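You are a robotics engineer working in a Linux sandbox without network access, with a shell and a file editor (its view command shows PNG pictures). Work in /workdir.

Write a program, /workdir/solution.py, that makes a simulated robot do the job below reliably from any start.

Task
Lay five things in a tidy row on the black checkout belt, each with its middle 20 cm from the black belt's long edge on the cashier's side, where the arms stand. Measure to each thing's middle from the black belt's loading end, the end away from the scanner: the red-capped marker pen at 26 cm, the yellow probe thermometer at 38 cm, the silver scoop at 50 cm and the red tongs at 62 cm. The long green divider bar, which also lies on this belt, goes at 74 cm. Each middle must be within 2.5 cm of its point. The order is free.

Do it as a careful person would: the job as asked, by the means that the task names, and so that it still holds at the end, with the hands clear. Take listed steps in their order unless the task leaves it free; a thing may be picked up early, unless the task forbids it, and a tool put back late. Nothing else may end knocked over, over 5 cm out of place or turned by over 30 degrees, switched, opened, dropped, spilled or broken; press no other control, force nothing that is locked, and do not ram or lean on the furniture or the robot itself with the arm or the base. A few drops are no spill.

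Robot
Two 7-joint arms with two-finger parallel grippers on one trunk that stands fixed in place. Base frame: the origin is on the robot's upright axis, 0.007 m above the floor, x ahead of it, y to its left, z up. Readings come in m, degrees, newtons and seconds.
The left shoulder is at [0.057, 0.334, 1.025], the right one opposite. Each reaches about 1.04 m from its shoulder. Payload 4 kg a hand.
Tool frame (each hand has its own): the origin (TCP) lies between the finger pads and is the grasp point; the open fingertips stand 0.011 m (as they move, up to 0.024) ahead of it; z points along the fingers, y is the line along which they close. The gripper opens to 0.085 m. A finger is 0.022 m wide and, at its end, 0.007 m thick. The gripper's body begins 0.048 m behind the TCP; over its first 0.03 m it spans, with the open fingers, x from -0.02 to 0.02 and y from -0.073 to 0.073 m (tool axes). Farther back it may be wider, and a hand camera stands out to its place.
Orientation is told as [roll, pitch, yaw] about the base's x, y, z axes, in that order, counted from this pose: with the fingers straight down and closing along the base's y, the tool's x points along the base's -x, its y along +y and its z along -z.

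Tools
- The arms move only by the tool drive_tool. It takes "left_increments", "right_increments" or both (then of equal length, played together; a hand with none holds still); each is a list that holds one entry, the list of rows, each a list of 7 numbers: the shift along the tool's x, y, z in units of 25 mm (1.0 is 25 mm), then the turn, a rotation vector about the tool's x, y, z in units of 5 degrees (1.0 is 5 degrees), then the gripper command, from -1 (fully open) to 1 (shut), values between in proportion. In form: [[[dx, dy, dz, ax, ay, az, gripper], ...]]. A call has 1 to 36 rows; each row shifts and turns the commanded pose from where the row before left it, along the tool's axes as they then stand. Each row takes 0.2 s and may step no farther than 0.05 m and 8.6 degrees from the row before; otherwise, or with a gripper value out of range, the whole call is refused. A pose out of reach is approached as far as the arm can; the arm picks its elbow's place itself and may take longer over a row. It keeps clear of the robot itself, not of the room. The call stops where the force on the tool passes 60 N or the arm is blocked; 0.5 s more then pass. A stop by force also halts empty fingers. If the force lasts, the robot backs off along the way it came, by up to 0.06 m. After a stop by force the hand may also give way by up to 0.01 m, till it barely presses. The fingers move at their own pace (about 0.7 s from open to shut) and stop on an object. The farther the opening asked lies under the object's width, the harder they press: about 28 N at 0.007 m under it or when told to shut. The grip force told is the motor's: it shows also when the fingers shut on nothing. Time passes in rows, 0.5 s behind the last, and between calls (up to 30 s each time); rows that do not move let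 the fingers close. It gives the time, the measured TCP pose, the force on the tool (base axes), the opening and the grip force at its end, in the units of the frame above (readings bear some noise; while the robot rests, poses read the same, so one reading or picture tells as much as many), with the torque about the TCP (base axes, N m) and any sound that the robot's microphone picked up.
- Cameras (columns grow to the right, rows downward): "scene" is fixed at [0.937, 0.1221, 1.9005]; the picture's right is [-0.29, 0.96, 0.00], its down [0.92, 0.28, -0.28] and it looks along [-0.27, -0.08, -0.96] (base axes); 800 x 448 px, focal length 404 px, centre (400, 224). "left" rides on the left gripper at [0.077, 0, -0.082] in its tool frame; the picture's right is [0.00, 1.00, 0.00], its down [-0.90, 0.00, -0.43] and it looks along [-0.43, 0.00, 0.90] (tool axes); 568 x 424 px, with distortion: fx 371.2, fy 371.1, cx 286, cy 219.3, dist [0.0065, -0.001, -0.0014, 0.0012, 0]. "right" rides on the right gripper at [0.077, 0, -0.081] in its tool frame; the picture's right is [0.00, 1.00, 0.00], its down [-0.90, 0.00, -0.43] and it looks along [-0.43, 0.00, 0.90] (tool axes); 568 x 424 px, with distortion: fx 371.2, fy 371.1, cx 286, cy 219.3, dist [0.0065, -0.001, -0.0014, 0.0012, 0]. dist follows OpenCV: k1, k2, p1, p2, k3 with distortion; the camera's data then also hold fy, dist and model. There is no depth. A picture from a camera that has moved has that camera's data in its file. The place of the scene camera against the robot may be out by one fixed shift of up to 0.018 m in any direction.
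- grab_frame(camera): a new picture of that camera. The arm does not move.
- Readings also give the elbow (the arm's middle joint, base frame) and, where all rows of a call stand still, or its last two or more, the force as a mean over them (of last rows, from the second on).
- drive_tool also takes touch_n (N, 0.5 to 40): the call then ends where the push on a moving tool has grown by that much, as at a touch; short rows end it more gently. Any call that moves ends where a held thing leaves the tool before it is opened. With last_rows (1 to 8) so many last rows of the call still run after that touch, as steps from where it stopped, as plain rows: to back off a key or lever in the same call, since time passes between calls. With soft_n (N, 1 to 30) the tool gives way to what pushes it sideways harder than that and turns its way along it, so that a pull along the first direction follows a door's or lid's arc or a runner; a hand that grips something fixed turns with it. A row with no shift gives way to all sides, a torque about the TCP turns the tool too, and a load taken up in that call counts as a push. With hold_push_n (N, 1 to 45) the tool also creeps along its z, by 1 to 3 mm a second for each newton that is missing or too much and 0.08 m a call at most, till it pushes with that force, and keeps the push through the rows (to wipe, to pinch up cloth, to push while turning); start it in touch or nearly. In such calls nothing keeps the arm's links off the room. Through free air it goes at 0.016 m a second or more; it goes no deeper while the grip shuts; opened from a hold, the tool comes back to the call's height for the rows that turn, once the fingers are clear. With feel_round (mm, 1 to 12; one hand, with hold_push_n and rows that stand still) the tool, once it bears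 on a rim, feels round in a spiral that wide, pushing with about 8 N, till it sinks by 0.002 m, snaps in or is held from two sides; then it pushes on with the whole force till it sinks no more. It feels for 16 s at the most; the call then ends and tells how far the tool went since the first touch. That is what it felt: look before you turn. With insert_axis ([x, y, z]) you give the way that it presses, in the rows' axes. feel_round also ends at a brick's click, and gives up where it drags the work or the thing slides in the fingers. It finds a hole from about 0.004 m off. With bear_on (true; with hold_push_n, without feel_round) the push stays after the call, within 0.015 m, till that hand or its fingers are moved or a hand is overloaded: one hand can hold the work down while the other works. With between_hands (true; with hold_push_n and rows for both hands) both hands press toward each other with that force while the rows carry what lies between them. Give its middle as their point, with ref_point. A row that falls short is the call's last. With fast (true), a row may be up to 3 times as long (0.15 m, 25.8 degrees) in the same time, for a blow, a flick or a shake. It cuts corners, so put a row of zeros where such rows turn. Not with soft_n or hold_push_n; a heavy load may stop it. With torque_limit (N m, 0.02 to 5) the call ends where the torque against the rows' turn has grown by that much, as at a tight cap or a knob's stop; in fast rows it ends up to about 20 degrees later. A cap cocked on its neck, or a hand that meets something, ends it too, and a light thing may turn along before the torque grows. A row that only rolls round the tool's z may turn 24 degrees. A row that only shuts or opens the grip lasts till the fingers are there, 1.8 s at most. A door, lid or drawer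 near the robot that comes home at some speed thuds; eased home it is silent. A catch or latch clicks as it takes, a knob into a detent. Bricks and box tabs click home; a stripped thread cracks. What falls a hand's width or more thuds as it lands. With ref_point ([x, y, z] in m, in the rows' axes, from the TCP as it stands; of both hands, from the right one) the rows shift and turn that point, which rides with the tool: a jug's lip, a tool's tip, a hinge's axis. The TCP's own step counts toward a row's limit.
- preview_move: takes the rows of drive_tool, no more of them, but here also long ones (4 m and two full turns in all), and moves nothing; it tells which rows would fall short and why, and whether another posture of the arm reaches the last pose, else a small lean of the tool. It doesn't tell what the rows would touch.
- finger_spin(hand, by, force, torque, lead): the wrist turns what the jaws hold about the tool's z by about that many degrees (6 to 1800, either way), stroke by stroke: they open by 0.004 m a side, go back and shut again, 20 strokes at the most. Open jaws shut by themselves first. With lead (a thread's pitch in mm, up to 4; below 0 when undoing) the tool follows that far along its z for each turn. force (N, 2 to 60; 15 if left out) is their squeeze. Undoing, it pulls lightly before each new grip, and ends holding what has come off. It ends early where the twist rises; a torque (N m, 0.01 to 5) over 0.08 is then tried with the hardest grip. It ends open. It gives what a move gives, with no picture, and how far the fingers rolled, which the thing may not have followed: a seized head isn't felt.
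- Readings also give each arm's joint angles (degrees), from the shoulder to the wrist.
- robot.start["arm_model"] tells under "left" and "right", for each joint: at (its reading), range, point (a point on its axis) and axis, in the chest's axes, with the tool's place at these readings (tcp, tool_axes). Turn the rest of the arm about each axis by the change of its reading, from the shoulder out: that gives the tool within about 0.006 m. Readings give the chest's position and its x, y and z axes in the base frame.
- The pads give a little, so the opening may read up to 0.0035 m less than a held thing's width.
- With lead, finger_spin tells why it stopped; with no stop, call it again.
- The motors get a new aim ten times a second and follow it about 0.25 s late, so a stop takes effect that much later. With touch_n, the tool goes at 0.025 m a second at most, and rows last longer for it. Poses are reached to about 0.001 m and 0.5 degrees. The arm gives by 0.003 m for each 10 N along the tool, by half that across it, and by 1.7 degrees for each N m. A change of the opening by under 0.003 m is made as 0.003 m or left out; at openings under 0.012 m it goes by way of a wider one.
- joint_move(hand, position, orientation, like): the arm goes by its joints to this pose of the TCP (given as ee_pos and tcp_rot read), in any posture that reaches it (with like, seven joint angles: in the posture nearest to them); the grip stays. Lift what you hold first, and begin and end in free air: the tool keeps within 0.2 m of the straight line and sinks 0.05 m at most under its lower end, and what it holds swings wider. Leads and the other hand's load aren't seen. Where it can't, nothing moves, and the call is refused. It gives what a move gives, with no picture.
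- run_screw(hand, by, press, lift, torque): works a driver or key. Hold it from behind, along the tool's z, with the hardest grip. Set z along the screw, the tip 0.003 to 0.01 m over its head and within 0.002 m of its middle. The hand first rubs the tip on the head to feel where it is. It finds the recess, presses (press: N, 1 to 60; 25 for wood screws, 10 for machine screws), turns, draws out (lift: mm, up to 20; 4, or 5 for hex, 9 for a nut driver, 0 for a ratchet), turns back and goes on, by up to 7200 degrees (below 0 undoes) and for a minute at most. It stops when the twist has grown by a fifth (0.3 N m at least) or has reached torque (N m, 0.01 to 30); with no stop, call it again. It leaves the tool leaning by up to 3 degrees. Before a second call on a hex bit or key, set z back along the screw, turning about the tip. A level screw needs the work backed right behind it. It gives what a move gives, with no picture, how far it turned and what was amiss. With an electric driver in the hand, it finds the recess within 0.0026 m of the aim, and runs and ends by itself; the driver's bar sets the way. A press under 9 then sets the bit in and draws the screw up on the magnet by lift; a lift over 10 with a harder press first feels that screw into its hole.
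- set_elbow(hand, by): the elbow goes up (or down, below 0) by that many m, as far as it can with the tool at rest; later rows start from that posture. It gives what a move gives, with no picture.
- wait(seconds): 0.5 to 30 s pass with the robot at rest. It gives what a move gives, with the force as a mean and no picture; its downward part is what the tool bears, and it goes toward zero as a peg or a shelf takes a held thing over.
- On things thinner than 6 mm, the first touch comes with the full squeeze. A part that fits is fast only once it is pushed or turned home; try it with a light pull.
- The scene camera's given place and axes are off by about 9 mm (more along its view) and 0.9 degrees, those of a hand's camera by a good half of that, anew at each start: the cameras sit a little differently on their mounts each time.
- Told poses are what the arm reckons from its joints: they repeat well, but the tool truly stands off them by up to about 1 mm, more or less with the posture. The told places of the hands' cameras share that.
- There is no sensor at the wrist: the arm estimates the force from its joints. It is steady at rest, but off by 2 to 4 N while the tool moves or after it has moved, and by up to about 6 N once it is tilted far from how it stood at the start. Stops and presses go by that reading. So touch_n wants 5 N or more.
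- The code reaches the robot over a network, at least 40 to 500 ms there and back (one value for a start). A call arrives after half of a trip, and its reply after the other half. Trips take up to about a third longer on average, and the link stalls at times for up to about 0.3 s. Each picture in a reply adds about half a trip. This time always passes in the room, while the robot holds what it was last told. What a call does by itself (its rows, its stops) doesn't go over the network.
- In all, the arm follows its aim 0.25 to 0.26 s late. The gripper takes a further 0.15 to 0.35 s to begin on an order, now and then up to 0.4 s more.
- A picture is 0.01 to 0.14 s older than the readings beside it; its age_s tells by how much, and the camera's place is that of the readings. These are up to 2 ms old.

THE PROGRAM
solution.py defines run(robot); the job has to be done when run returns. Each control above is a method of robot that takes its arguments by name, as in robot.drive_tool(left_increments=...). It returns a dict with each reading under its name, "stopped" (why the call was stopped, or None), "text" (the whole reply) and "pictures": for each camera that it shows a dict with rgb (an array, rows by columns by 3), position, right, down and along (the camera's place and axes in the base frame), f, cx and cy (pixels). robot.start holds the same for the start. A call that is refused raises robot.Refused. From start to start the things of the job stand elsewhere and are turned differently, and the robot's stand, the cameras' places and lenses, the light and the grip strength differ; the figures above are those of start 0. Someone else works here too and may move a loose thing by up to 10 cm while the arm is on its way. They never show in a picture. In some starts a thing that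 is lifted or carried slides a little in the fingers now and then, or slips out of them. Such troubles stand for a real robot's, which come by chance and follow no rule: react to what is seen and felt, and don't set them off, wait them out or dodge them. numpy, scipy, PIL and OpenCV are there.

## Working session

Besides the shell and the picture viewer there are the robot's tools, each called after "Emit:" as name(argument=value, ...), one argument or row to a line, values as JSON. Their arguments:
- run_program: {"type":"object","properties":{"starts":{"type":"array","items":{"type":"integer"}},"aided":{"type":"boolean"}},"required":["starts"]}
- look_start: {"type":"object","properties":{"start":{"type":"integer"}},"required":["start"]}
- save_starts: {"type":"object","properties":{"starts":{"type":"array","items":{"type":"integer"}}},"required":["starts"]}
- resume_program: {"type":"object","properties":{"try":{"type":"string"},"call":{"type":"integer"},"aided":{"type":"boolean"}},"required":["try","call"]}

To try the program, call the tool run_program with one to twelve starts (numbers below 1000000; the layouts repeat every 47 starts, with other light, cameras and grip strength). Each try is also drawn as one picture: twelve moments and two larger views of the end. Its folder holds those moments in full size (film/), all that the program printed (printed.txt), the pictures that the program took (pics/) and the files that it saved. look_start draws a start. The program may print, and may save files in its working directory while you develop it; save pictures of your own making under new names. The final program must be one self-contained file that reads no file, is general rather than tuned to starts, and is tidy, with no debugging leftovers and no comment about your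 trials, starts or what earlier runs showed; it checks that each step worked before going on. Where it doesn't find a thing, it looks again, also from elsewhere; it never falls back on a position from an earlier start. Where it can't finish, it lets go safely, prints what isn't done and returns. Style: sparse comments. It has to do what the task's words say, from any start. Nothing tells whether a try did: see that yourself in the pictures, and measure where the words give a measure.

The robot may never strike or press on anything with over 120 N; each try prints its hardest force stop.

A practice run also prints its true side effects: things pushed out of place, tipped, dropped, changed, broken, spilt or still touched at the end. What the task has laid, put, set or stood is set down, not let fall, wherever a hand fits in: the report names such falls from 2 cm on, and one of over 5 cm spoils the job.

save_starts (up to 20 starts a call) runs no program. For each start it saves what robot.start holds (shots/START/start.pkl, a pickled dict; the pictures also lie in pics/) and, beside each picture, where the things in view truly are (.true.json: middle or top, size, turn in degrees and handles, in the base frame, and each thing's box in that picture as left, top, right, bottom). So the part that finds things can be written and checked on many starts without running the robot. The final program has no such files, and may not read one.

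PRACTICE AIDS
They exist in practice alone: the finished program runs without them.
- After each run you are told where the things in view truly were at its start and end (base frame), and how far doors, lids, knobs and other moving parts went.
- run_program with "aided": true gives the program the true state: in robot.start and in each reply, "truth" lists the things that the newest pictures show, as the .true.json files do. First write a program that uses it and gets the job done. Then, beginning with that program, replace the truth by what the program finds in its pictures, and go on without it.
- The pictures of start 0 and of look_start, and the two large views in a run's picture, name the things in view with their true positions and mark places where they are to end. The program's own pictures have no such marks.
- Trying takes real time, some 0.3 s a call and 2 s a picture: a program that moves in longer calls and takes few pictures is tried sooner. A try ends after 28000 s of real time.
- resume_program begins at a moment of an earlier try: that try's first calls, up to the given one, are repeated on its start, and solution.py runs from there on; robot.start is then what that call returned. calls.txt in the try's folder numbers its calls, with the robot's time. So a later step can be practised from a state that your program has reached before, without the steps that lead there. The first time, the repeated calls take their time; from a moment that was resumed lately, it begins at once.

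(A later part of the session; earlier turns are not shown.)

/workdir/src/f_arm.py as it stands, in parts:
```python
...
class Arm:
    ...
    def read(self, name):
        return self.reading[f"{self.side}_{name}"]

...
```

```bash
            if len(heights) > 1 and abs(heights[-1] - heights[-2]) < 0.0015:
                self.belt = replace(self.belt, corner=np.array([*self.belt.corner[:2], heights[-1]]))
                self.lies = {kind: Lie(np.array([*lie.point[:2], heights[-1]]), lie.yaw)
                             for kind, lie in self.lies.items()}
                return arm.rise(self.belt.height + TRAVEL_HEIGHT)
        raise Trouble("the belt's surface was not felt")

    # ---- keeping track of the things

    def take_in(self, view):
        """Updates every thing that this picture shows well, or shows to be gone."""
        view.sort_colours(self.belt)
        seen = set()
        for kind in KINDS:
            known = self.lies.get(kind)
            share = view.sample(view.masks["usable"], known.place(kind.skin)[None]).mean() if known else 0
            found = refine(view, kind, known) if share > 0.5 else None
            if found and found.score < 0.6:
                del self.lies[kind]
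            if kind not in self.lies or (share > 0.9 and not found.sure):
                found = search(view, kind, self.belt)
            if found and found.sure:
                self.lies[kind] = found.lie
                seen.add(kind)
        self.note_bystanders(view)
        return seen

    def note_bystanders(self, view):
        """Whatever else stands on the belt, taken to be as tall as a small carton."""
        grid = self.belt.point(*np.meshgrid(np.arange(0, BELT_LENGTH, 0.006),
                                            np.arange(0, BELT_WIDTH, 0.006)), BYSTANDER_HEIGHT / 2)
        found = cv2.morphologyEx(view.sample(view.masks["blue"], grid), cv2.MORPH_OPEN, np.ones((3, 3)))
        kept = self.bystanders
        if len(kept):
            kept = kept[view.sample(view.masks["usable"], kept[None] - UP * BYSTANDER_HEIGHT / 2)[0] < 0.5]
        self.bystanders = np.vstack([kept, grid[found > 0.5] + UP * BYSTANDER_HEIGHT / 2])

    def survey(self, around=0.0):
        """Looks along the belt, nearest to `around` first, till every thing is found."""
        views = []
        for first, across, distance in ((0.35, 0.27, 0.5), (0.2, 0.16, 0.42), (0.3, 0.36, 0.42)):
            for along in sorted(np.arange(first, 1.45, 0.3), key=lambda along: abs(along - around)):
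                if len(self.lies) == len(KINDS):
                    return views
                with contextlib.suppress(Trouble):
                    view = self.look(self.belt.point(along, across), distance)
                    self.take_in(view)
                    views.append(view)
        return views

    def observe(self, kind, arm=None):
        """Takes a fresh look at the whole thing; searches for it if it is not where it was."""
        last = self.lies[kind].point
        for distance in (max(0.27, 1.2 * kind.length), 0.48):
            with contextlib.suppress(Trouble):
                if kind in self.take_in(self.look(last, distance, arm)):
                    return
            arm = None
        self.lies.pop(kind, None)
        self.survey(self.belt.measure(last)[0])
        if kind not in self.lies:
            raise Trouble(f"the {kind.name} was not found")

    # ---- planning

    def goal(self, kind):
        yaw = self.belt.outward + np.pi * (abs(wrap(self.lies[kind].yaw - self.belt.outward)) > np.pi / 2)
        return Lie(self.belt.point(kind.station, self.belt.row) - about_up(yaw) @ kind.middle, yaw)

    def offset(self, kind):
        return np.linalg.norm(self.lies[kind].point - self.goal(kind).point)

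    def in_place(self, kind):
        if kind not in self.lies:
            return False
        slack = 1.0 if self.tries[kind] < 4 else 1.5
        turn = abs(wrap(self.lies[kind].yaw - self.goal(kind).yaw))
        return self.offset(kind) < slack * GOOD_OFFSET and turn < slack * GOOD_TURN

    def obstacles(self, kind):
        rails = lattice(np.arange(0, BELT_LENGTH, 0.006), [-0.004, BELT_WIDTH + 0.004], [GUARD_HEIGHT])
        others = [lie.place(other.skin) for other, lie in self.lies.items() if other is not kind]
        return np.vstack([self.belt.point(*rails.T), self.bystanders, *others])

    def is_free(self, kind, lie):
        return height_in_way(kind, [lie], self.obstacles(kind), 0.012) == 0

    def choose_grip(self, kind, source, target):
        def earlier_failures(grip):
            return sum(other is kind and bad.arm is grip.arm and bad.hold.at == grip.hold.at
                       and abs(bad.tilt - grip.tilt) < 0.1 for other, bad in self.failed)

        grips = [(cost + 1.5 * earlier_failures(grip), grip)
                 for cost, grip in reachable_grips(self.arms, kind, source, target, self.belt.outward)]
        return best_grip(sorted(grips, key=lambda entry: entry[0]), kind, source, target,
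                         self.obstacles(kind))

    def spare_places(self, kind, near):
        goal, nearest = self.goal(kind), max(0.14, kind.length / 2 + 0.04)
        places = [Lie(self.belt.point(along, across), goal.yaw)
                  for along in np.arange(0.12, 1.4, 0.04) for across in (nearest, nearest + 0.06)]
        obstacles = self.obstacles(kind)
        return (lie for lie in sorted(places, key=lambda lie: np.linalg.norm(lie.point - near))
                if height_in_way(kind, [lie], obstacles, 0.03) == 0)

    def next_stop(self, kind):
        """The goal itself, or a place on the way from which a better grip or the other arm goes on."""
        source, goal = self.lies[kind], self.goal(kind)
        best = (self.choose_grip(kind, source, goal)[0], goal)
        direct = reachable_grips(self.arms, kind, source, goal, self.belt.outward)
        if not direct or direct[0][0] > 5:
            middle = np.mean([arm.shoulder for arm in self.arms], axis=0)
            for near in (middle, (source.point + goal.point) / 2):
                for stop in itertools.islice(self.spare_places(kind, near), 6):
                    cost = 3 + self.choose_grip(kind, source, stop)[0]
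                    if cost < best[0] and (cost := cost + self.choose_grip(kind, stop, goal)[0]) < best[0]:
                        best = (cost, stop)
        return best[1] if best[0] < np.inf else None

    def out_of_the_way(self, kind):
        source = self.lies[kind]
        row = np.vstack([self.goal(other).place(other.skin) for other in self.lies if other is not kind])
        places = (lie for lie in self.spare_places(kind, source.point)
                  if height_in_way(kind, [lie], row, 0.03) == 0
                  and np.linalg.norm(lie.point - source.point) > 0.04)
        return next((lie for lie in itertools.islice(places, 12) if self.choose_grip(kind, source, lie)[1]),
                    None)

    def next_move(self):
        waiting = [kind for kind in KINDS
                   if kind in self.lies and not self.in_place(kind) and self.tries[kind] < TRIES_EACH]
        waiting.sort(key=lambda kind: self.tries[kind] // 4)
        for kind in waiting:
            if self.is_free(kind, self.goal(kind)) and (target := self.next_stop(kind)):
                return kind, target
        for kind in waiting[::-1]:
            body = self.lies[kind].place(kind.skin)
            hinders = any(height_in_way(other, [self.goal(other), self.lies[other]], body, 0.03)
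                          for other in waiting if other is not kind)
            if hinders and (target := self.out_of_the_way(kind)):
                return kind, target
        return None

    def route(self, kind, source, target):
        """The lies through which to carry the thing, and how high."""
        inward = self.belt.axes[1] * np.sign(BELT_WIDTH / 2 - self.belt.measure(target.point)[1])
        room = self.belt.margin(target.place(kind.skin)).min()
        last = Lie(target.point + inward * max(0, 0.035 - room), target.yaw)
        legs = self.belt.axes[:2] * (self.belt.axes[:2] @ (last.point - source.point))[:, None]
        obstacles, options = self.obstacles(kind), []
        for stops in [[last]] + [[Lie(source.point + leg, source.yaw), last] for leg in legs]:
            swept = [lie for pair in itertools.pairwise([source, *stops]) for lie in between(*pair)[1:]]
            options.append((stops, max(CARRY_HEIGHT, height_in_way(kind, swept, obstacles, 0.006) + 0.012)))
        return min(options, key=lambda option: option[1])

    # ---- handling

    def pick(self, kind, target):
        """Grips the thing where it is seen to lie just then."""
        _, grip = self.choose_grip(kind, self.lies[kind], target)
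        for _ in range(3):
            if grip is None or not self.is_free(kind, target):
                break
            viewer, before = grip.arm, self.lies[kind]
            self.observe(kind, viewer)
            source = self.lies[kind]
            _, grip = self.choose_grip(kind, source, target)
            if grip is None or grip.arm is not viewer or np.linalg.norm(source.point - before.point) > 0.03:
                continue
            self.travel(grip.arm, *grip.hover(source), min(grip.opening + 0.02, FULL_OPEN))
            view = grip.arm.view()
            view.sort_colours(self.belt)
            close = refine(view, kind, source)
            if close.score < 0.7 or np.linalg.norm(close.lie.point - source.point) > 0.01 \
                    or abs(wrap(close.lie.yaw - source.yaw)) > np.radians(5):
                continue
            self.lies[kind] = close.lie
            self.close_on(kind, grip)
            return grip
        raise Trouble(f"the {kind.name} or its place is no longer as it was seen")

    def close_on(self, kind, grip):
        arm, (point, axes) = grip.arm, grip.pose(self.lies[kind])
        hover = grip.hover(self.lies[kind])
        arm.move(*hover, grip.opening)
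        if not arm.move(point, axes, step=0.005, touch_n=7) and not arm.is_at(point, axes, 0.003):
            fault = "the fingers were stopped on their way down to"
        else:
            arm.set_fingers(0.0)
            if abs(arm.opening - grip.hold.squeezed) < 0.007:
                self.holding = (grip, point[2])
                return
            fault = "the fingers did not close on"
            arm.set_fingers(grip.opening)
        self.failed.append((kind, grip))
        arm.rise(hover[0][2])
        raise Trouble(f"{fault} the {kind.name}")

    def carry(self, kind, grip, target):
        arm, source = grip.arm, self.lies[kind]
        stops, lift = self.route(kind, source, target)
        for lie, step in [(source, 0.012)] + [(stop, 0.025) for stop in stops]:
            arrived = arm.move(*grip.pose(lie, lift), step=step)
            short = (arm.point - grip.pose(lie)[0]) * [1, 1, 0]
            self.lies[kind] = Lie(lie.point + short, lie.yaw)
            if not arrived:
                arm.set_fingers(0.0)
            if arm.opening < grip.hold.squeezed / 2:
                raise Trouble(f"the {kind.name} slipped from the fingers")
            if np.linalg.norm(short) > 0.02:
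                self.failed.append((kind, grip))
                raise Trouble(f"the {kind.name} did not get to its place")
        if np.linalg.norm(stops[-1].point - target.point) > 0.002:
            if not arm.move(*replace(grip, aside=0).pose(target, lift), step=0.005, touch_n=7):
                arm.move(arm.aim + stops[-1].point - target.point)
        self.lies[kind] = target

    def set_down(self):
        """Lowers what is held till the belt bears it, lets go and rises clear."""
        (grip, height), self.holding = self.holding, None
        arm = grip.arm
        if arm.opening > 0.004:
            for force in (6, 9, 12):
                arm.move(np.array([*arm.aim[:2], height - 0.002]), step=0.004, touch_n=force)
                if arm.point[2] < height + 0.004:
                    break
            arm.set_fingers(*np.linspace(arm.opening, max(grip.opening, arm.opening + 0.007), 4)[1:])
        arm.rise(height + HOVER_HEIGHT)

    def shift(self, kind, target):
        self.tries[kind] += 1
        grip = self.pick(kind, target)
        try:
            self.carry(kind, grip, target)
        finally:
            self.set_down()
            self.observe(kind, grip.arm)

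    def check_row(self):
        seen = set()
        for kind in (KINDS[3], KINDS[1]):
            with contextlib.suppress(Trouble):
                seen |= self.take_in(self.look(self.belt.point(kind.station + 0.02, self.belt.row), 0.44))
        for kind in KINDS:
            if kind in self.lies and kind not in seen:
                with contextlib.suppress(Trouble):
                    self.observe(kind)

    def lay_row(self):
        checked = False
        for _ in range(2 * TRIES_EACH * len(KINDS)):
            if move := self.next_move():
                checked = False
                try:
                    self.shift(*move)
                except Trouble as trouble:
                    print(f"Trying again: {trouble}.")
            elif checked:
                return
            else:
                self.check_row()
                checked = True
            self.survey()

    def withdraw(self):
        if self.holding:
            self.set_down()
        for arm in self.arms:
            self.park(arm)

    def report(self):
        for kind in KINDS:
            if kind not in self.lies:
                print(f"Not done: the {kind.name} was not found.")
            else:
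                state = "Done" if self.offset(kind) < ALLOWED_OFFSET else "Not done"
                print(f"{state}: the {kind.name} lies {1000 * self.offset(kind):.0f} mm from its point.")


def run(robot):
    job = Job(robot)
    try:
        job.find_belt()
        job.lay_row()
    except (Trouble, robot.Refused) as trouble:
        print(f"Stopped: {trouble}.")
    finally:
        job.withdraw()
    job.report()
E
python3 - <<'E'
import sys;sys.path.insert(0,'/workdir/dev');from ed import sub
sub('a_head.py','import itertools\n','import contextlib\nimport functools\nimport itertools\n')
sub('a_head.py','import ConvexHull','import ConvexHull, KDTree')
sub('a_head.py','GUARD_HEIGHT = 0.038\n','GUARD_HEIGHT = 0.038\nBYSTANDER_HEIGHT = 0.09\n')
sub('c_view.py','blue=blue * usable, pale=pale * usable, usable=usable)','blue=blue * usable, pale=pale * usable, usable=usable,\n                          bare=usable * (1 - coloured - pale))')
sub('d_match.py','''    visible: float
''','''    visible: float

    @property
    def sure(self):
        return self.score > 0.75 and self.visible > 0.85
''')
E
cat > src/z_debug.py <<'E'


# ======== development only
import pickle, time
_N={'marker pen':0,'probe thermometer':1,'flour scoop':2,'tongs':3,'divider bar':4}
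def _lie(t):
    y=np.radians(t['yaw']+(180 if t['name']=='tongs' else 0));p=np.array([*t['centre'][:2],t['foot_top_z'][0]])
    if t['name']=='tongs': p+=.015*heading(y+np.pi/2)
    return Lie(p,y)
_run=run
def run(robot):
    G=globals();log=open('trace.txt','w');V=[];TR={};S={'t':0}
    np.set_printoptions(precision=3,suppress=True,linewidth=200)
    def P(*a): print('%6.1f'%S['t'],*a,file=log,flush=True)
    def note(o):
        for t in o.get('truth') or []:
            old=TR.get(t['name']);TR[t['name']]=t
            if old and 'centre' in t and 'yaw' in t and (np.abs(np.subtract(old['centre'],t['centre'])).max()>.0015 or abs(old['yaw']-t['yaw'])>1 or abs(old['tilt']-t['tilt'])>1): P('      TRUE',t['name'],t['centre'],t['yaw'],t['tilt'])
    class R:
        start=robot.start;Refused=robot.Refused
        def __getattr__(s,n):
            def f(**k):
                try: o=getattr(robot,n)(**k)
                except robot.Refused as e: P('REFUSED',n,e);raise
                S['t']=o.get('time_s',S['t']);S['n']=S.get('n',0)+1
                h='left' if 'left_increments' in k else 'right' if 'right_increments' in k else k.get('hand')
                if h and h+'_ee_pos' in o: P('   #%d'%S['n'],n[:5],h,o[h+'_ee_pos'],o[h+'_tcp_rot'],'F',o[h+'_contact_force'],'w',o[h+'_gripper_width'],'q',np.round(o[h+'_joint angles']).astype(int),'el',o[h+'_elbow'][2],k.get('touch_n',''),(o['stopped'] or '')[:150],[l for l in o['text'].split('\n') if 'sound' in l or 'short' in l or 'heard' in l] or '')
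                note(o);return o
            return f
    note(robot.start)
    def err(kind,lie):
        n=[k for k,i in _N.items() if KINDS[i] is kind][0]
        if n not in TR: return ''
        t=_lie(TR[n]);return 'ERR %.1f %.1f %.1f'%(*((lie.point-t.point)@about_up(t.yaw))[:2]*1000,np.degrees(wrap(lie.yaw-t.yaw,np.pi)))
    def hook(owner,name,after):
        g=getattr(owner,name) if owner else G[name]
        def f(*a,**k):
            t=time.process_time();r=g(*a,**k);after(r,time.process_time()-t,*a,**k);return r
        setattr(owner,name,f) if owner else G.__setitem__(name,f)
    def on_view(v,t,arm):
        v.id=len(V);V.append(dict(png=cv2.imencode('.png',v.rgb.astype('u1'))[1],origin=v.origin,axes=v.axes,focal=v.focal,centre=v.centre,dist=v.dist,seen=np.packbits(v.seen>0),side=arm.side,truth=dict(TR),tcp=arm.point,R=arm.axes,w=arm.opening))
        P('VIEW',v.id,arm.side)
    hook(Arm,'view',on_view)
    hook(None,'fit_mount',lambda r,t,s,p,a:P('mount',(r[0]-p)*1000,'contrast %.2f'%r[2]))
    hook(None,'speckle',lambda r,t,v,b,al,ac:P('speckle',v.id,ac,'%.4f'%r))
    hook(None,'end_station',lambda r,t,v,b:P('end',v.id,r))
    hook(None,'near_edge_points',lambda r,t,v,b,x:P('edge',v.id,len(r),b.measure(r).mean(0) if len(r) else '','cam',b.measure(v.origin)))
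    hook(None,'rough_belt',lambda r,t,v:P('rough',r,'%.1fs'%t))
    hook(None,'refine',lambda r,t,v,k,g:P('refine',v.id,k.name,'%.2f %.2f'%(r.score,r.visible),r.lie.point,'%.1f'%np.degrees(r.lie.yaw),err(k,r.lie) if k in KINDS else ''))
    hook(Job,'next_move',lambda r,t,j:P('NEXT',r and (r[0].name,j.belt.measure(r[1].point)),'%.1fs'%t))
    hook(Job,'route',lambda r,t,j,*a:P('route',len(r[0]),r[1]))
    hook(Job,'choose_grip',lambda r,t,j,k,*a:P('grip',k.name,'%.2f'%r[0],r[1] and (r[1].arm.side,r[1].hold.at,r[1].hold.tip_height,round(np.degrees(r[1].tilt)),r[1].play,r[1].aside),'%.1fs'%t))
    hook(Job,'__init__',lambda r,t,j,*a:S.__setitem__('job',j))
    hook(Job,'find_belt',lambda r,t,j:P('BELT',j.belt))
    try: _run(R())
    finally:
        b=S['job'].belt
        pickle.dump(dict(views=V,belt=b and (b.corner,b.outward,b.run,b.row),lies={k.name:(l.point,l.yaw) for k,l in S['job'].lies.items()},truth=TR),open('log.pkl','wb'))
E
cat > build.sh <<'E'
#!/bin/bash
cd /workdir; cat src/[a-h]_*.py > dev/core.py; cp dev/core.py solution.py
[ "$1" = clean ] || cat src/z_debug.py >> solution.py
python3 -c "import solution"
E
chmod +x build.sh; ./build.sh; python3 --version
```

```text
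Python 3.13.15
```

Emit:
run_program(
  starts=[1],
  aided=true,
)

```text
start 1: the program ran to its end; ended at 219 s after 100 calls; force stops 0; side effects: none; picture: runs/008_start1/film.png
truly, at the start (base frame, m): marker pen middle [0.779, -0.034, 0.889], turned 1.0 degrees; lane six belt top [0.808, 0.312, 0.88], turned -89.0 degrees; probe thermometer middle [0.794, 0.064, 0.89], turned 1.0 degrees; flour scoop middle [0.872, 0.177, 0.901], turned 1.0 degrees; tongs middle [0.901, 0.275, 0.895], turned -179.0 degrees; divider bar middle [0.851, 0.418, 0.897], turned 1.0 degrees; thermometer key middle [0.707, 0.062, 0.904], slid to -0.0 (shut 0.0, open 0.004)
truly, at the end (base frame, m): marker pen middle [0.767, -0.25, 0.889], turned 2.0 degrees; lane six belt top [0.808, 0.312, 0.88], turned -89.0 degrees; probe thermometer middle [0.767, -0.129, 0.89], turned 1.0 degrees; flour scoop middle [0.759, -0.01, 0.901], turned 2.0 degrees; tongs middle [0.757, 0.104, 0.895], turned -179.0 degrees; divider bar middle [0.753, 0.231, 0.897], turned 1.0 degrees
truly, parts that move: thermometer key slides from 0 (shut) to 4 (open) mm: -0 at the start, -0 to -0 on the way, -0 at the end
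solution.py:778: RuntimeWarning: invalid value encountered in arccos
  cost = 2 * arm.strain(point, axes) + (np.arccos(-sight[2]) / 0.3) ** 2 + (turn / 20) ** 2 \
Done: the marker pen lies 2 mm from its point.
Done: the probe thermometer lies 3 mm from its point.
Done: the scoop lies 1 mm from its point.
Done: the tongs lies 3 mm from its point.
Done: the divider bar lies 0 mm from its point.
```

View /workdir/runs/008_start1/film.png

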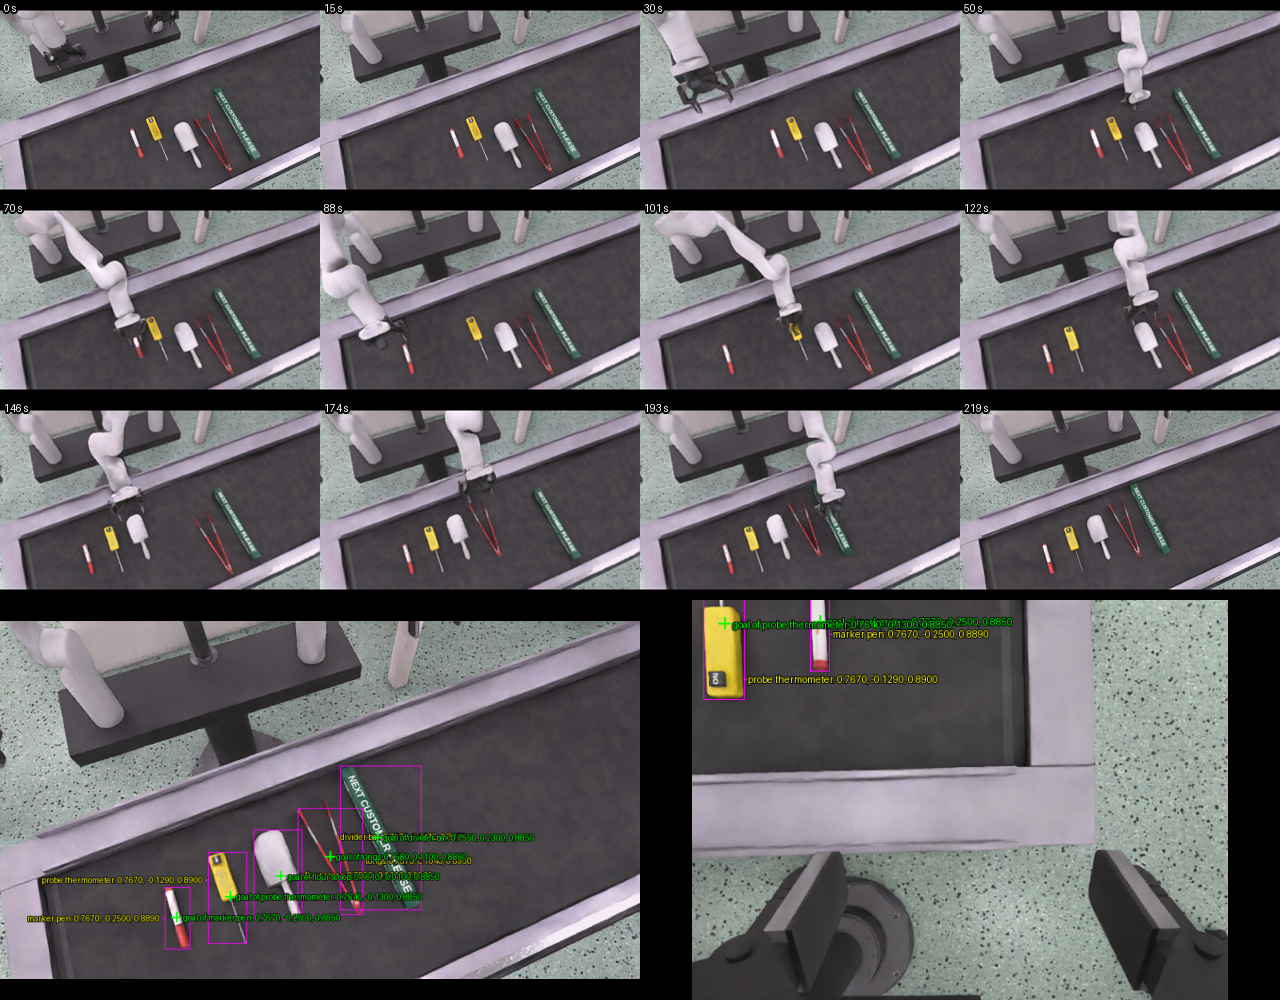

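```bash
cd /workdir; ls runs/008_start1; cat runs/008_start1/printed.txt | head -3; head -5 runs/008_start1/calls.txt; grep -v -E " #|TRUE|VIEW" runs/008_start1/trace.txt | cut -c1-130 | head -64; du -sh runs/008_start1; df -h . | tail -1
```

```text
calls.txt
film
film.png
log.pkl
pics
printed.txt
solution.py
trace.txt
solution.py:778: RuntimeWarning: invalid value encountered in arccos
  cost = 2 * arm.strain(point, axes) + (np.arccos(-sight[2]) / 0.3) ** 2 + (turn / 20) ** 2 \
Done: the marker pen lies 2 mm from its point.
1 7.1 s joint_move
2 14.9 s joint_move
3 15.1 s grab_frame
4 17.3 s drive_tool
5 17.5 s grab_frame
  14.9 rough Belt(corner=array([0.565, 0.02 , 0.885]), outward=np.float64(0.03490658503988659), run=1, row=0.2) 0.2s
  17.3 mount [ 4.626  0.066 -1.743] contrast 0.61
  22.1 mount [-4.259 -1.762 -5.414] contrast 0.63
  22.1 edge 0 138 [ 0.327 -0.001  0.021] cam [0.327 0.065 0.382]
  22.1 edge 1 119 [-0.289 -0.005  0.021] cam [-0.331  0.023  0.384]
  22.1 speckle 0 (-0.092, -0.064) 0.0000
  22.1 speckle 1 (-0.092, -0.064) 0.0000
  22.1 end 1 -0.5296111554939185
  25.3 mount [-4.255 -1.882 -5.545] contrast 0.64
  25.3 end 2 -0.00433787631044659
  25.3 speckle 2 (0.0, 0.3) 0.0901
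  25.3 edge 0 138 [ 0.862 -0.     0.021] cam [0.862 0.065 0.382]
  25.3 edge 1 119 [0.245 0.    0.021] cam [0.203 0.028 0.384]
  25.3 edge 2 43 [ 0.118 -0.002  0.021] cam [0.024 0.079 0.32 ]
  29.7 mount [-4.255 -1.9   -5.583] contrast 0.65
  29.7 refine 3 marker pen 0.96 1.00 [ 0.783 -0.034  0.885] 1.5 ERR 4.1 -0.4 0.5
  29.7 refine 3 probe thermometer 0.98 0.88 [0.794 0.061 0.885] 2.0 ERR -0.5 -2.8 1.0
  29.7 refine 3 scoop 0.98 0.90 [0.875 0.174 0.885] 3.0 ERR 3.3 -2.8 2.0
  29.7 refine 3 tongs 0.27 0.52 [0.725 0.007 0.885] -20.0 ERR -180.7 -279.8 -21.0
  38.1 mount [ 4.651  0.085 -1.745] contrast 0.66
  38.1 refine 4 marker pen 0.95 1.00 [ 0.782 -0.032  0.885] 1.5 ERR 2.9 1.6 0.5
  38.1 refine 4 probe thermometer 0.97 1.00 [0.793 0.064 0.885] 1.0 ERR -0.5 0.0 0.0
  38.1 refine 4 scoop 0.99 1.00 [0.873 0.176 0.885] 1.5 ERR 1.2 -0.9 0.5
  38.1 refine 4 tongs 0.92 1.00 [0.902 0.287 0.885] 1.5 ERR 1.6 -2.6 0.5
  38.1 refine 4 divider bar 0.99 1.00 [0.852 0.412 0.885] 2.0 ERR 0.9 -5.9 1.0
  56.9 edge 0 140 [ 0.862 -0.001  0.021] cam [0.862 0.065 0.387]
  56.9 edge 1 121 [0.245 0.001 0.021] cam [0.203 0.029 0.389]
  56.9 edge 2 42 [ 0.106 -0.004  0.021] cam [0.024 0.079 0.325]
  56.9 end 2 -0.0004816307480796938
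  56.9 refine 3 marker pen 0.95 1.00 [ 0.784 -0.033  0.88 ] 1.5 ERR 4.9 0.8 0.5
  56.9 refine 3 probe thermometer 0.98 0.91 [0.795 0.064 0.88 ] 1.5 ERR 1.5 0.0 0.5
  56.9 refine 3 scoop 0.98 0.91 [0.876 0.177 0.88 ] 3.5 ERR 4.0 -0.0 2.5
  56.9 refine 4 marker pen 0.94 1.00 [ 0.783 -0.034  0.88 ] 1.5 ERR 3.7 0.0 0.5
  56.9 refine 4 probe thermometer 0.97 1.00 [0.795 0.063 0.88 ] 1.0 ERR 0.7 -1.2 0.0
  56.9 refine 4 scoop 0.98 1.00 [0.874 0.177 0.88 ] 1.5 ERR 2.0 -0.1 0.5
  56.9 refine 4 tongs 0.92 1.00 [0.904 0.289 0.88 ] 1.5 ERR 3.6 -0.6 0.5
  56.9 refine 4 divider bar 0.99 1.00 [0.854 0.415 0.88 ] 2.0 ERR 2.9 -3.1 1.0
  56.9 BELT Belt(corner=array([ 0.575, -0.515,  0.88 ]), outward=np.float64(0.026655943173165615), run=1, row=0.2)
  56.9 grip marker pen 0.05 ('right', 0.0, 0.002, 30, 0.01, 0) 0.0s
  56.9 NEXT ('marker pen', array([0.26, 0.2 , 0.  ])) 0.0s
  56.9 grip marker pen 0.05 ('right', 0.0, 0.002, 30, 0.01, 0) 0.0s
  64.9 refine 5 marker pen 0.96 1.00 [ 0.781 -0.034  0.88 ] 0.5 ERR 1.7 -0.0 -0.5
  64.9 refine 5 probe thermometer 0.98 0.77 [0.793 0.063 0.88 ] 2.0 ERR -1.3 -1.2 1.0
  64.9 grip marker pen 0.05 ('right', 0.0, 0.002, 30, 0.01, 0) 0.0s
  67.4 refine 6 marker pen 0.97 0.99 [ 0.781 -0.034  0.88 ] 0.5 ERR 1.7 -0.0 -0.5
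  74.7 route 1 0.03
  88.2 refine 7 marker pen 0.97 1.00 [ 0.768 -0.249  0.88 ] 1.5 ERR 0.9 0.6 -0.5
  88.2 grip probe thermometer 0.14 ('right', -0.04, 0.003, 30, 0.01, 0) 0.0s
  88.2 NEXT ('probe thermometer', array([0.38, 0.2 , 0.  ])) 0.0s
  88.2 grip probe thermometer 0.14 ('right', -0.04, 0.003, 30, 0.01, 0) 0.0s
  91.7 refine 8 probe thermometer 0.97 1.00 [0.795 0.064 0.88 ] 1.0 ERR 0.7 -0.4 0.0
  91.7 refine 8 scoop 0.97 0.89 [0.872 0.177 0.88 ] 0.0 ERR -0.0 -0.1 -1.0
  91.7 grip probe thermometer 0.15 ('right', -0.04, 0.003, 30, 0.01, 0) 0.0s
  93.9 refine 9 probe thermometer 0.99 0.96 [0.791 0.064 0.88 ] 1.0 ERR -3.3 -0.4 0.0
 100.7 route 1 0.03
 114.7 refine 10 marker pen 0.97 0.91 [ 0.769 -0.249  0.88 ] 2.0 ERR 1.7 1.4 0.0
 114.7 refine 10 probe thermometer 0.97 1.00 [ 0.767 -0.129  0.88 ] 1.0 ERR -0.3 -0.4 0.0
 114.7 grip scoop 0.15 ('left', -0.01, 0.014, 30, 0.01, 0) 0.0s
 114.7 NEXT ('scoop', array([0.5, 0.2, 0. ])) 0.0s
 114.7 grip scoop 0.15 ('left', -0.01, 0.014, 30, 0.01, 0) 0.0s
 122.3 mount [ 4.645  0.168 -1.639] contrast 0.68
 122.3 refine 11 scoop 0.99 1.00 [0.873 0.178 0.88 ] 1.0 ERR 0.8 0.7 0.0
 122.3 refine 11 tongs 0.96 0.90 [0.901 0.289 0.88 ] 1.5 ERR 0.4 -0.6 0.5
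 122.3 grip scoop 0.18 ('left', -0.01, 0.014, 30, 0.01, 0) 0.0s
22M	runs/008_start1
/dev/vda        252G  1.7G   80G   3% /
```

```bash
cd /workdir; python3 - <<'E'
import sys;sys.path.insert(0,'/workdir/dev');from ed import sub
sub('h_job.py','(np.arccos(-sight[2]) / 0.3) ** 2','22 * (1 + sight[2])')
E
./build.sh; cat > dev/ev.py <<'E'
import sys,pickle,glob,re,numpy as np,os
np.set_printoptions(precision=1,suppress=True,linewidth=200)
N=['marker pen','probe thermometer','flour scoop','tongs','divider bar']
for d in sorted(glob.glob('runs/*')):
    if int(d[5:8])<int(sys.argv[1]) or not os.path.exists(d+'/log.pkl'): continue
    L=pickle.load(open(d+'/log.pkl','rb'));T=L['truth'];tr=open(d+'/trace.txt').read()
    s=d[5:]
    if T and L['belt']:
        b=T['lane six belt'];a=b['yaw']+90;da=(np.degrees(L['belt'][1])-a+90)%180-90;a=np.radians(a+np.clip(da,-.5,.5))
        v=np.array([np.cos(a),np.sin(a),0]);u=np.array([-v[1],v[0],0]);o=np.array(b['top'])-.82*u-.255*v
        c=L['belt'][0]-o
        s+=' belt(%.0f %.0f %.1f %.1f°)'%(c@u*1e3,c@v*1e3,c[2]*1e3,da)
        for i,n in enumerate(N):
            p=np.array(T[n]['centre'])-o;s+=' | %3.0f %3.0f %2.0f°'%((p@u-.26-.12*i)*1e3,(p@v-.2)*1e3,(T[n]['yaw']-np.degrees(a)+90)%180-90)+(' TILT%d'%T[n]['tilt'] if T[n]['tilt']>2 else '')
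    print(s,'views',len(L['views']),'moves',tr.count('route'),'jm',tr.count('joint '),'spk',re.findall(r'speckle.* (\S+)\n',tr))
    for l in open(d+'/printed.txt'):
        if not l.startswith('Done'): print('     ',l.rstrip()[:200])
E
```

```text
(no output)
```

Emit:
run_program(
  starts=[20,34,35,41,26,5,44,6,39,43,17,27],
  aided=true,
)

```text
start 20: the program ran to its end; ended at 223 s after 101 calls; force stops 0; side effects: none; picture: runs/009_start20/film.png
truly, at the start (base frame, m): marker pen middle [0.459, 0.669, 0.902], turned 46.0 degrees; lane six belt top [0.33, 0.808, 0.893], turned -44.0 degrees; probe thermometer middle [0.368, 0.767, 0.903], turned 46.0 degrees; flour scoop middle [0.232, 0.76, 0.914], turned 46.0 degrees; tongs middle [0.233, 0.902, 0.908], turned -134.0 degrees; divider bar middle [0.149, 1.015, 0.91], turned 46.0 degrees; thermometer key middle [0.307, 0.704, 0.917], slid to -0.0 (shut 0.0, open 0.004)
truly, at the end (base frame, m): marker pen middle [0.701, 0.377, 0.902], turned 46.0 degrees; lane six belt top [0.33, 0.808, 0.893], turned -44.0 degrees; probe thermometer middle [0.613, 0.463, 0.903], turned 46.0 degrees; flour scoop middle [0.524, 0.541, 0.914], turned 46.0 degrees; tongs middle [0.44, 0.619, 0.908], turned -135.0 degrees; divider bar middle [0.352, 0.711, 0.91], turned 46.0 degrees; thermometer key middle [0.553, 0.4, 0.917], slid to -0.0 (shut 0.0, open 0.004); gum pack middle [0.815, 0.512, 0.936], turned -44.0 degrees
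truly, parts that move: thermometer key slides from 0 (shut) to 4 (open) mm: -0 at the start, -0 to -0 on the way, -0 at the end
Done: the marker pen lies 3 mm from its point.
Done: the probe thermometer lies 1 mm from its point.
Done: the scoop lies 4 mm from its point.
Done: the tongs lies 5 mm from its point.
Done: the divider bar lies 1 mm from its point.

start 34: the program ran to its end; ended at 225 s after 112 calls; force stops 0; side effects: none; picture: runs/009_start34/film.png
truly, at the start (base frame, m): marker pen middle [0.685, 0.052, 0.89], turned 179.0 degrees; lane six belt top [0.817, -0.191, 0.881], turned 89.0 degrees; probe thermometer middle [0.807, 0.001, 0.891], turned 179.0 degrees; flour scoop middle [0.77, -0.072, 0.902], turned 179.0 degrees; tongs middle [0.779, -0.196, 0.896], turned -1.0 degrees; divider bar middle [0.78, -0.418, 0.898], turned 179.0 degrees
truly, at the end (base frame, m): marker pen middle [0.887, 0.366, 0.89], turned 179.0 degrees; lane six belt top [0.817, -0.191, 0.881], turned 89.0 degrees; probe thermometer middle [0.881, 0.247, 0.891], turned 178.0 degrees; flour scoop middle [0.878, 0.127, 0.902], turned 179.0 degrees; tongs middle [0.878, 0.014, 0.896], turned -3.0 degrees; divider bar middle [0.876, -0.113, 0.898], turned 179.0 degrees; gum pack middle [0.708, 0.475, 0.924], turned 89.0 degrees
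truly, parts that move: thermometer key slides from 0 (shut) to 4 (open) mm: -0 at the start, -0 to -0 on the way, -0 at the end
Done: the marker pen lies 5 mm from its point.
Done: the probe thermometer lies 3 mm from its point.
Done: the scoop lies 3 mm from its point.
Done: the tongs lies 5 mm from its point.
Done: the divider bar lies 2 mm from its point.

start 35: the program ran to its end; ended at 226 s after 101 calls; force stops 0; side effects: none; picture: runs/009_start35/film.png
truly, at the start (base frame, m): marker pen middle [0.443, 0.429, 0.895], turned 43.0 degrees; lane six belt top [0.417, 0.718, 0.886], turned -47.0 degrees; probe thermometer middle [0.459, 0.542, 0.895], turned 43.0 degrees; flour scoop middle [0.342, 0.646, 0.906], turned 43.0 degrees; tongs middle [0.367, 0.832, 0.9], turned -137.0 degrees; divider bar middle [0.192, 0.912, 0.902], turned 43.0 degrees; thermometer key middle [0.394, 0.484, 0.909], slid to -0.0 (shut 0.0, open 0.004)
truly, at the end (base frame, m): marker pen middle [0.756, 0.268, 0.895], turned 43.0 degrees; lane six belt top [0.417, 0.718, 0.886], turned -47.0 degrees; probe thermometer middle [0.678, 0.361, 0.895], turned 43.0 degrees; flour scoop middle [0.593, 0.445, 0.906], turned 43.0 degrees; tongs middle [0.515, 0.527, 0.901], turned -138.0 degrees; divider bar middle [0.431, 0.622, 0.902], turned 42.0 degrees; thermometer key middle [0.614, 0.302, 0.909], slid to -0.0 (shut 0.0, open 0.004)
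truly, parts that move: thermometer key slides from 0 (shut) to 4 (open) mm: -0 at the start, -0 to -0 on the way, -0 at the end
Done: the marker pen lies 0 mm from its point.
Done: the probe thermometer lies 3 mm from its point.
Done: the scoop lies 1 mm from its point.
Done: the tongs lies 3 mm from its point.
Done: the divider bar lies 0 mm from its point.

start 41: the program ran to its end; ended at 213 s after 107 calls; force stops 0; side effects: none; picture: runs/009_start41/film.png
truly, at the start (base frame, m): marker pen middle [0.74, -0.268, 0.904], turned -4.0 degrees; lane six belt top [0.839, 0.185, 0.895], turned -94.0 degrees; probe thermometer middle [0.842, -0.09, 0.905], turned -4.0 degrees; flour scoop middle [0.97, -0.018, 0.916], turned -4.0 degrees; tongs middle [0.828, 0.143, 0.91], turned 176.0 degrees; divider bar middle [0.879, 0.473, 0.912], turned -4.0 degrees
truly, at the end (base frame, m): marker pen middle [0.746, -0.371, 0.904], turned -3.0 degrees; lane six belt top [0.839, 0.185, 0.895], turned -94.0 degrees; probe thermometer middle [0.758, -0.25, 0.905], turned -4.0 degrees; flour scoop middle [0.765, -0.129, 0.916], turned -2.0 degrees; tongs middle [0.769, -0.018, 0.91], turned 175.0 degrees; divider bar middle [0.781, 0.11, 0.912], turned -3.0 degrees; thermometer key middle [0.671, -0.244, 0.919], slid to -0.0 (shut 0.0, open 0.004)
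truly, parts that move: thermometer key slides from 0 (shut) to 4 (open) mm: -0 at the start, -0 to -0 on the way, -0 at the end
Done: the marker pen lies 3 mm from its point.
Done: the probe thermometer lies 3 mm from its point.
Done: the scoop lies 3 mm from its point.
Done: the tongs lies 1 mm from its point.
Done: the divider bar lies 3 mm from its point.

start 26: the program ran to its end; ended at 257 s after 127 calls; force stops 0; side effects: none; picture: runs/009_start26/film.png
truly, at the start (base frame, m): marker pen middle [0.791, -0.181, 0.895], turned -3.0 degrees; lane six belt top [0.828, 0.221, 0.886], turned -93.0 degrees; probe thermometer middle [0.845, -0.136, 0.896], turned -3.0 degrees; flour scoop middle [0.77, -0.008, 0.907], turned -3.0 degrees; tongs middle [0.908, 0.141, 0.901], turned 177.0 degrees; divider bar middle [0.886, 0.398, 0.903], turned -3.0 degrees
truly, at the end (base frame, m): marker pen middle [0.741, -0.337, 0.895], turned -3.0 degrees; lane six belt top [0.828, 0.221, 0.886], turned -93.0 degrees; probe thermometer middle [0.748, -0.214, 0.896], turned -3.0 degrees; flour scoop middle [0.752, -0.099, 0.907], turned -4.0 degrees; tongs middle [0.757, 0.019, 0.901], turned 176.0 degrees; divider bar middle [0.77, 0.145, 0.903], turned -3.0 degrees; thermometer key middle [0.661, -0.209, 0.91], slid to -0.0 (shut 0.0, open 0.004)
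truly, parts that move: thermometer key slides from 0 (shut) to 4 (open) mm: -0 at the start, -0 to -0 on the way, -0 at the end
Trying again: the scoop slipped from the fingers.
Trying again: the scoop slipped from the fingers.
Done: the marker pen lies 2 mm from its point.
Done: the probe thermometer lies 1 mm from its point.
Done: the scoop lies 1 mm from its point.
Done: the tongs lies 3 mm from its point.
Done: the divider bar lies 3 mm from its point.

start 5: the program ran to its end; ended at 223 s after 106 calls; force stops 0; side effects: none; picture: runs/009_start5/film.png
truly, at the start (base frame, m): marker pen middle [0.669, -0.085, 0.896], turned 5.0 degrees; lane six belt top [0.817, 0.125, 0.887], turned -85.0 degrees; probe thermometer middle [0.941, -0.029, 0.897], turned 5.0 degrees; flour scoop middle [0.932, 0.121, 0.907], turned 5.0 degrees; tongs middle [0.784, 0.268, 0.902], turned -175.0 degrees; divider bar middle [0.755, 0.516, 0.904], turned 5.0 degrees
truly, at the end (base frame, m): marker pen middle [0.815, -0.439, 0.896], turned 6.0 degrees; lane six belt top [0.817, 0.125, 0.887], turned -85.0 degrees; probe thermometer middle [0.808, -0.318, 0.897], turned 6.0 degrees; flour scoop middle [0.792, -0.201, 0.907], turned 5.0 degrees; tongs middle [0.782, -0.088, 0.902], turned -176.0 degrees; divider bar middle [0.769, 0.04, 0.904], turned 6.0 degrees; thermometer key middle [0.722, -0.327, 0.911], slid to -0.0 (shut 0.0, open 0.004)
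truly, parts that move: thermometer key slides from 0 (shut) to 4 (open) mm: -0 at the start, -0 to -0 on the way, -0 at the end
Done: the marker pen lies 1 mm from its point.
Done: the probe thermometer lies 2 mm from its point.
Done: the scoop lies 3 mm from its point.
Done: the tongs lies 3 mm from its point.
Done: the divider bar lies 2 mm from its point.

start 44: the program ran to its end; ended at 249 s after 127 calls; force stops 0; side effects: none; picture: runs/009_start44/film.png
truly, at the start (base frame, m): marker pen middle [0.587, 0.639, 0.892], turned 49.0 degrees; lane six belt top [0.324, 0.814, 0.883], turned -41.0 degrees; probe thermometer middle [0.585, 0.735, 0.893], turned 49.0 degrees; flour scoop middle [0.361, 0.623, 0.903], turned 49.0 degrees; tongs middle [0.285, 0.714, 0.898], turned -131.0 degrees; divider bar middle [0.086, 1.018, 0.9], turned 49.0 degrees; thermometer key middle [0.528, 0.669, 0.907], slid to -0.0 (shut 0.0, open 0.004)
truly, at the end (base frame, m): marker pen middle [0.715, 0.409, 0.892], turned 50.0 degrees; lane six belt top [0.324, 0.814, 0.883], turned -41.0 degrees; probe thermometer middle [0.626, 0.491, 0.893], turned 50.0 degrees; flour scoop middle [0.528, 0.565, 0.903], turned 50.0 degrees; tongs middle [0.444, 0.637, 0.898], turned -131.0 degrees; divider bar middle [0.35, 0.723, 0.9], turned 50.0 degrees; thermometer key middle [0.569, 0.424, 0.907], slid to -0.0 (shut 0.0, open 0.004)
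truly, parts that move: thermometer key slides from 0 (shut) to 4 (open) mm: -0 at the start, -0 to -0 on the way, -0 at the end
Trying again: the marker pen slipped from the fingers.
Trying again: the probe thermometer slipped from the fingers.
Done: the marker pen lies 2 mm from its point.
Done: the probe thermometer lies 2 mm from its point.
Done: the scoop lies 5 mm from its point.
Done: the tongs lies 3 mm from its point.
Done: the divider bar lies 0 mm from its point.

start 6: the program ran to its end; ended at 246 s after 107 calls; force stops 0; side effects: none; picture: runs/009_start6/film.png
truly, at the start (base frame, m): marker pen middle [0.794, -0.088, 0.891], turned 6.0 degrees; lane six belt top [0.815, 0.045, 0.882], turned -84.0 degrees; probe thermometer middle [0.919, -0.008, 0.892], turned 6.0 degrees; flour scoop middle [0.755, 0.076, 0.903], turned 6.0 degrees; tongs middle [0.704, 0.272, 0.897], turned -174.0 degrees; divider bar middle [0.811, 0.454, 0.899], turned 6.0 degrees
truly, at the end (base frame, m): marker pen middle [0.822, -0.519, 0.891], turned 7.0 degrees; lane six belt top [0.815, 0.045, 0.882], turned -84.0 degrees; probe thermometer middle [0.812, -0.398, 0.892], turned 7.0 degrees; flour scoop middle [0.792, -0.28, 0.903], turned 6.0 degrees; tongs middle [0.78, -0.166, 0.897], turned -174.0 degrees; divider bar middle [0.768, -0.04, 0.899], turned 6.0 degrees; thermometer key middle [0.725, -0.408, 0.906], slid to -0.0 (shut 0.0, open 0.004)
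truly, parts that move: thermometer key slides from 0 (shut) to 4 (open) mm: -0 at the start, -0 to -0 on the way, -0 at the end
Done: the marker pen lies 1 mm from its point.
Done: the probe thermometer lies 0 mm from its point.
Done: the scoop lies 4 mm from its point.
Done: the tongs lies 6 mm from its point.
Done: the divider bar lies 3 mm from its point.

start 39: the program ran to its end; ended at 224 s after 106 calls; force stops 0; side effects: none; picture: runs/009_start39/film.png
truly, at the start (base frame, m): marker pen middle [0.939, -0.095, 0.896], turned -7.0 degrees; lane six belt top [0.831, 0.067, 0.887], turned -97.0 degrees; probe thermometer middle [0.79, -0.025, 0.897], turned -7.0 degrees; flour scoop middle [0.809, 0.044, 0.908], turned -7.0 degrees; tongs middle [0.952, 0.19, 0.902], turned 173.0 degrees; divider bar middle [0.811, 0.527, 0.904], turned -7.0 degrees
truly, at the end (base frame, m): marker pen middle [0.709, -0.482, 0.896], turned -6.0 degrees; lane six belt top [0.831, 0.067, 0.887], turned -97.0 degrees; probe thermometer middle [0.728, -0.362, 0.897], turned -7.0 degrees; flour scoop middle [0.738, -0.243, 0.908], turned -6.0 degrees; tongs middle [0.75, -0.131, 0.902], turned 173.0 degrees; divider bar middle [0.774, -0.006, 0.904], turned -7.0 degrees; thermometer key middle [0.641, -0.352, 0.911], slid to -0.0 (shut 0.0, open 0.004)
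truly, parts that move: thermometer key slides from 0 (shut) to 4 (open) mm: -0 at the start, -0 to -0 on the way, -0 at the end
Done: the marker pen lies 3 mm from its point.
Done: the probe thermometer lies 4 mm from its point.
Done: the scoop lies 4 mm from its point.
Done: the tongs lies 2 mm from its point.
Done: the divider bar lies 8 mm from its point.

start 43: the program ran to its end; ended at 248 s after 103 calls; force stops 0; side effects: none; picture: runs/009_start43/film.png
truly, at the start (base frame, m): marker pen middle [0.94, -0.204, 0.884], turned -3.0 degrees; lane six belt top [0.854, 0.241, 0.875], turned -93.0 degrees; probe thermometer middle [0.976, -0.086, 0.885], turned -3.0 degrees; flour scoop middle [0.728, 0.012, 0.896], turned -3.0 degrees; tongs middle [0.815, 0.109, 0.89], turned 177.0 degrees; divider bar middle [0.84, 0.45, 0.892], turned -3.0 degrees
truly, at the end (base frame, m): marker pen middle [0.771, -0.315, 0.884], turned -3.0 degrees; lane six belt top [0.854, 0.241, 0.875], turned -93.0 degrees; probe thermometer middle [0.781, -0.194, 0.885], turned -3.0 degrees; flour scoop middle [0.781, -0.075, 0.896], turned -3.0 degrees; tongs middle [0.788, 0.037, 0.89], turned 175.0 degrees; divider bar middle [0.795, 0.165, 0.892], turned -3.0 degrees; thermometer key middle [0.694, -0.191, 0.899], slid to -0.0 (shut 0.0, open 0.004)
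truly, parts that move: thermometer key slides from 0 (shut) to 4 (open) mm: -0 at the start, -0 to -0 on the way, -0 at the end
Done: the marker pen lies 2 mm from its point.
Done: the probe thermometer lies 3 mm from its point.
Done: the scoop lies 2 mm from its point.
Done: the tongs lies 2 mm from its point.
Done: the divider bar lies 1 mm from its point.

start 17: the program ran to its end; ended at 219 s after 102 calls; force stops 0; side effects: none; picture: runs/009_start17/film.png
truly, at the start (base frame, m): marker pen middle [0.81, -0.141, 0.895], turned 2.0 degrees; lane six belt top [0.829, 0.32, 0.886], turned -88.0 degrees; probe thermometer middle [0.916, -0.094, 0.896], turned 2.0 degrees; flour scoop middle [0.812, 0.105, 0.906], turned 2.0 degrees; tongs middle [0.912, 0.229, 0.901], turned -178.0 degrees; divider bar middle [0.861, 0.541, 0.903], turned 2.0 degrees
truly, at the end (base frame, m): marker pen middle [0.796, -0.244, 0.895], turned 2.0 degrees; lane six belt top [0.829, 0.32, 0.886], turned -88.0 degrees; probe thermometer middle [0.795, -0.123, 0.896], turned 3.0 degrees; flour scoop middle [0.786, -0.004, 0.906], turned 3.0 degrees; tongs middle [0.784, 0.11, 0.901], turned -178.0 degrees; divider bar middle [0.779, 0.238, 0.903], turned 2.0 degrees
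truly, parts that move: thermometer key slides from 0 (shut) to 4 (open) mm: -0 at the start, -0 to -0 on the way, -0 at the end
Done: the marker pen lies 1 mm from its point.
Done: the probe thermometer lies 2 mm from its point.
Done: the scoop lies 3 mm from its point.
Done: the tongs lies 8 mm from its point.
Done: the divider bar lies 4 mm from its point.

start 27: the program ran to its end; ended at 254 s after 123 calls; force stops 0; side effects: none; picture: runs/009_start27/film.png
truly, at the start (base frame, m): marker pen middle [0.772, -0.163, 0.892], turned 4.0 degrees; lane six belt top [0.807, 0.267, 0.883], turned -86.0 degrees; probe thermometer middle [0.816, -0.094, 0.893], turned 4.0 degrees; flour scoop middle [0.954, 0.038, 0.904], turned 4.0 degrees; tongs middle [0.844, 0.21, 0.898], turned -176.0 degrees; divider bar middle [0.796, 0.278, 0.9], turned 4.0 degrees
truly, at the end (base frame, m): marker pen middle [0.788, -0.296, 0.892], turned 3.0 degrees; lane six belt top [0.807, 0.267, 0.883], turned -86.0 degrees; probe thermometer middle [0.784, -0.174, 0.893], turned 3.0 degrees; flour scoop middle [0.772, -0.054, 0.904], turned 4.0 degrees; tongs middle [0.759, 0.058, 0.898], turned -178.0 degrees; divider bar middle [0.755, 0.185, 0.9], turned 3.0 degrees
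truly, parts that move: thermometer key slides from 0 (shut) to 4 (open) mm: -0 at the start, -0 to -0 on the way, -0 at the end
Done: the marker pen lies 2 mm from its point.
Done: the probe thermometer lies 3 mm from its point.
Done: the scoop lies 4 mm from its point.
Done: the tongs lies 8 mm from its point.
Done: the divider bar lies 2 mm from its point.
```

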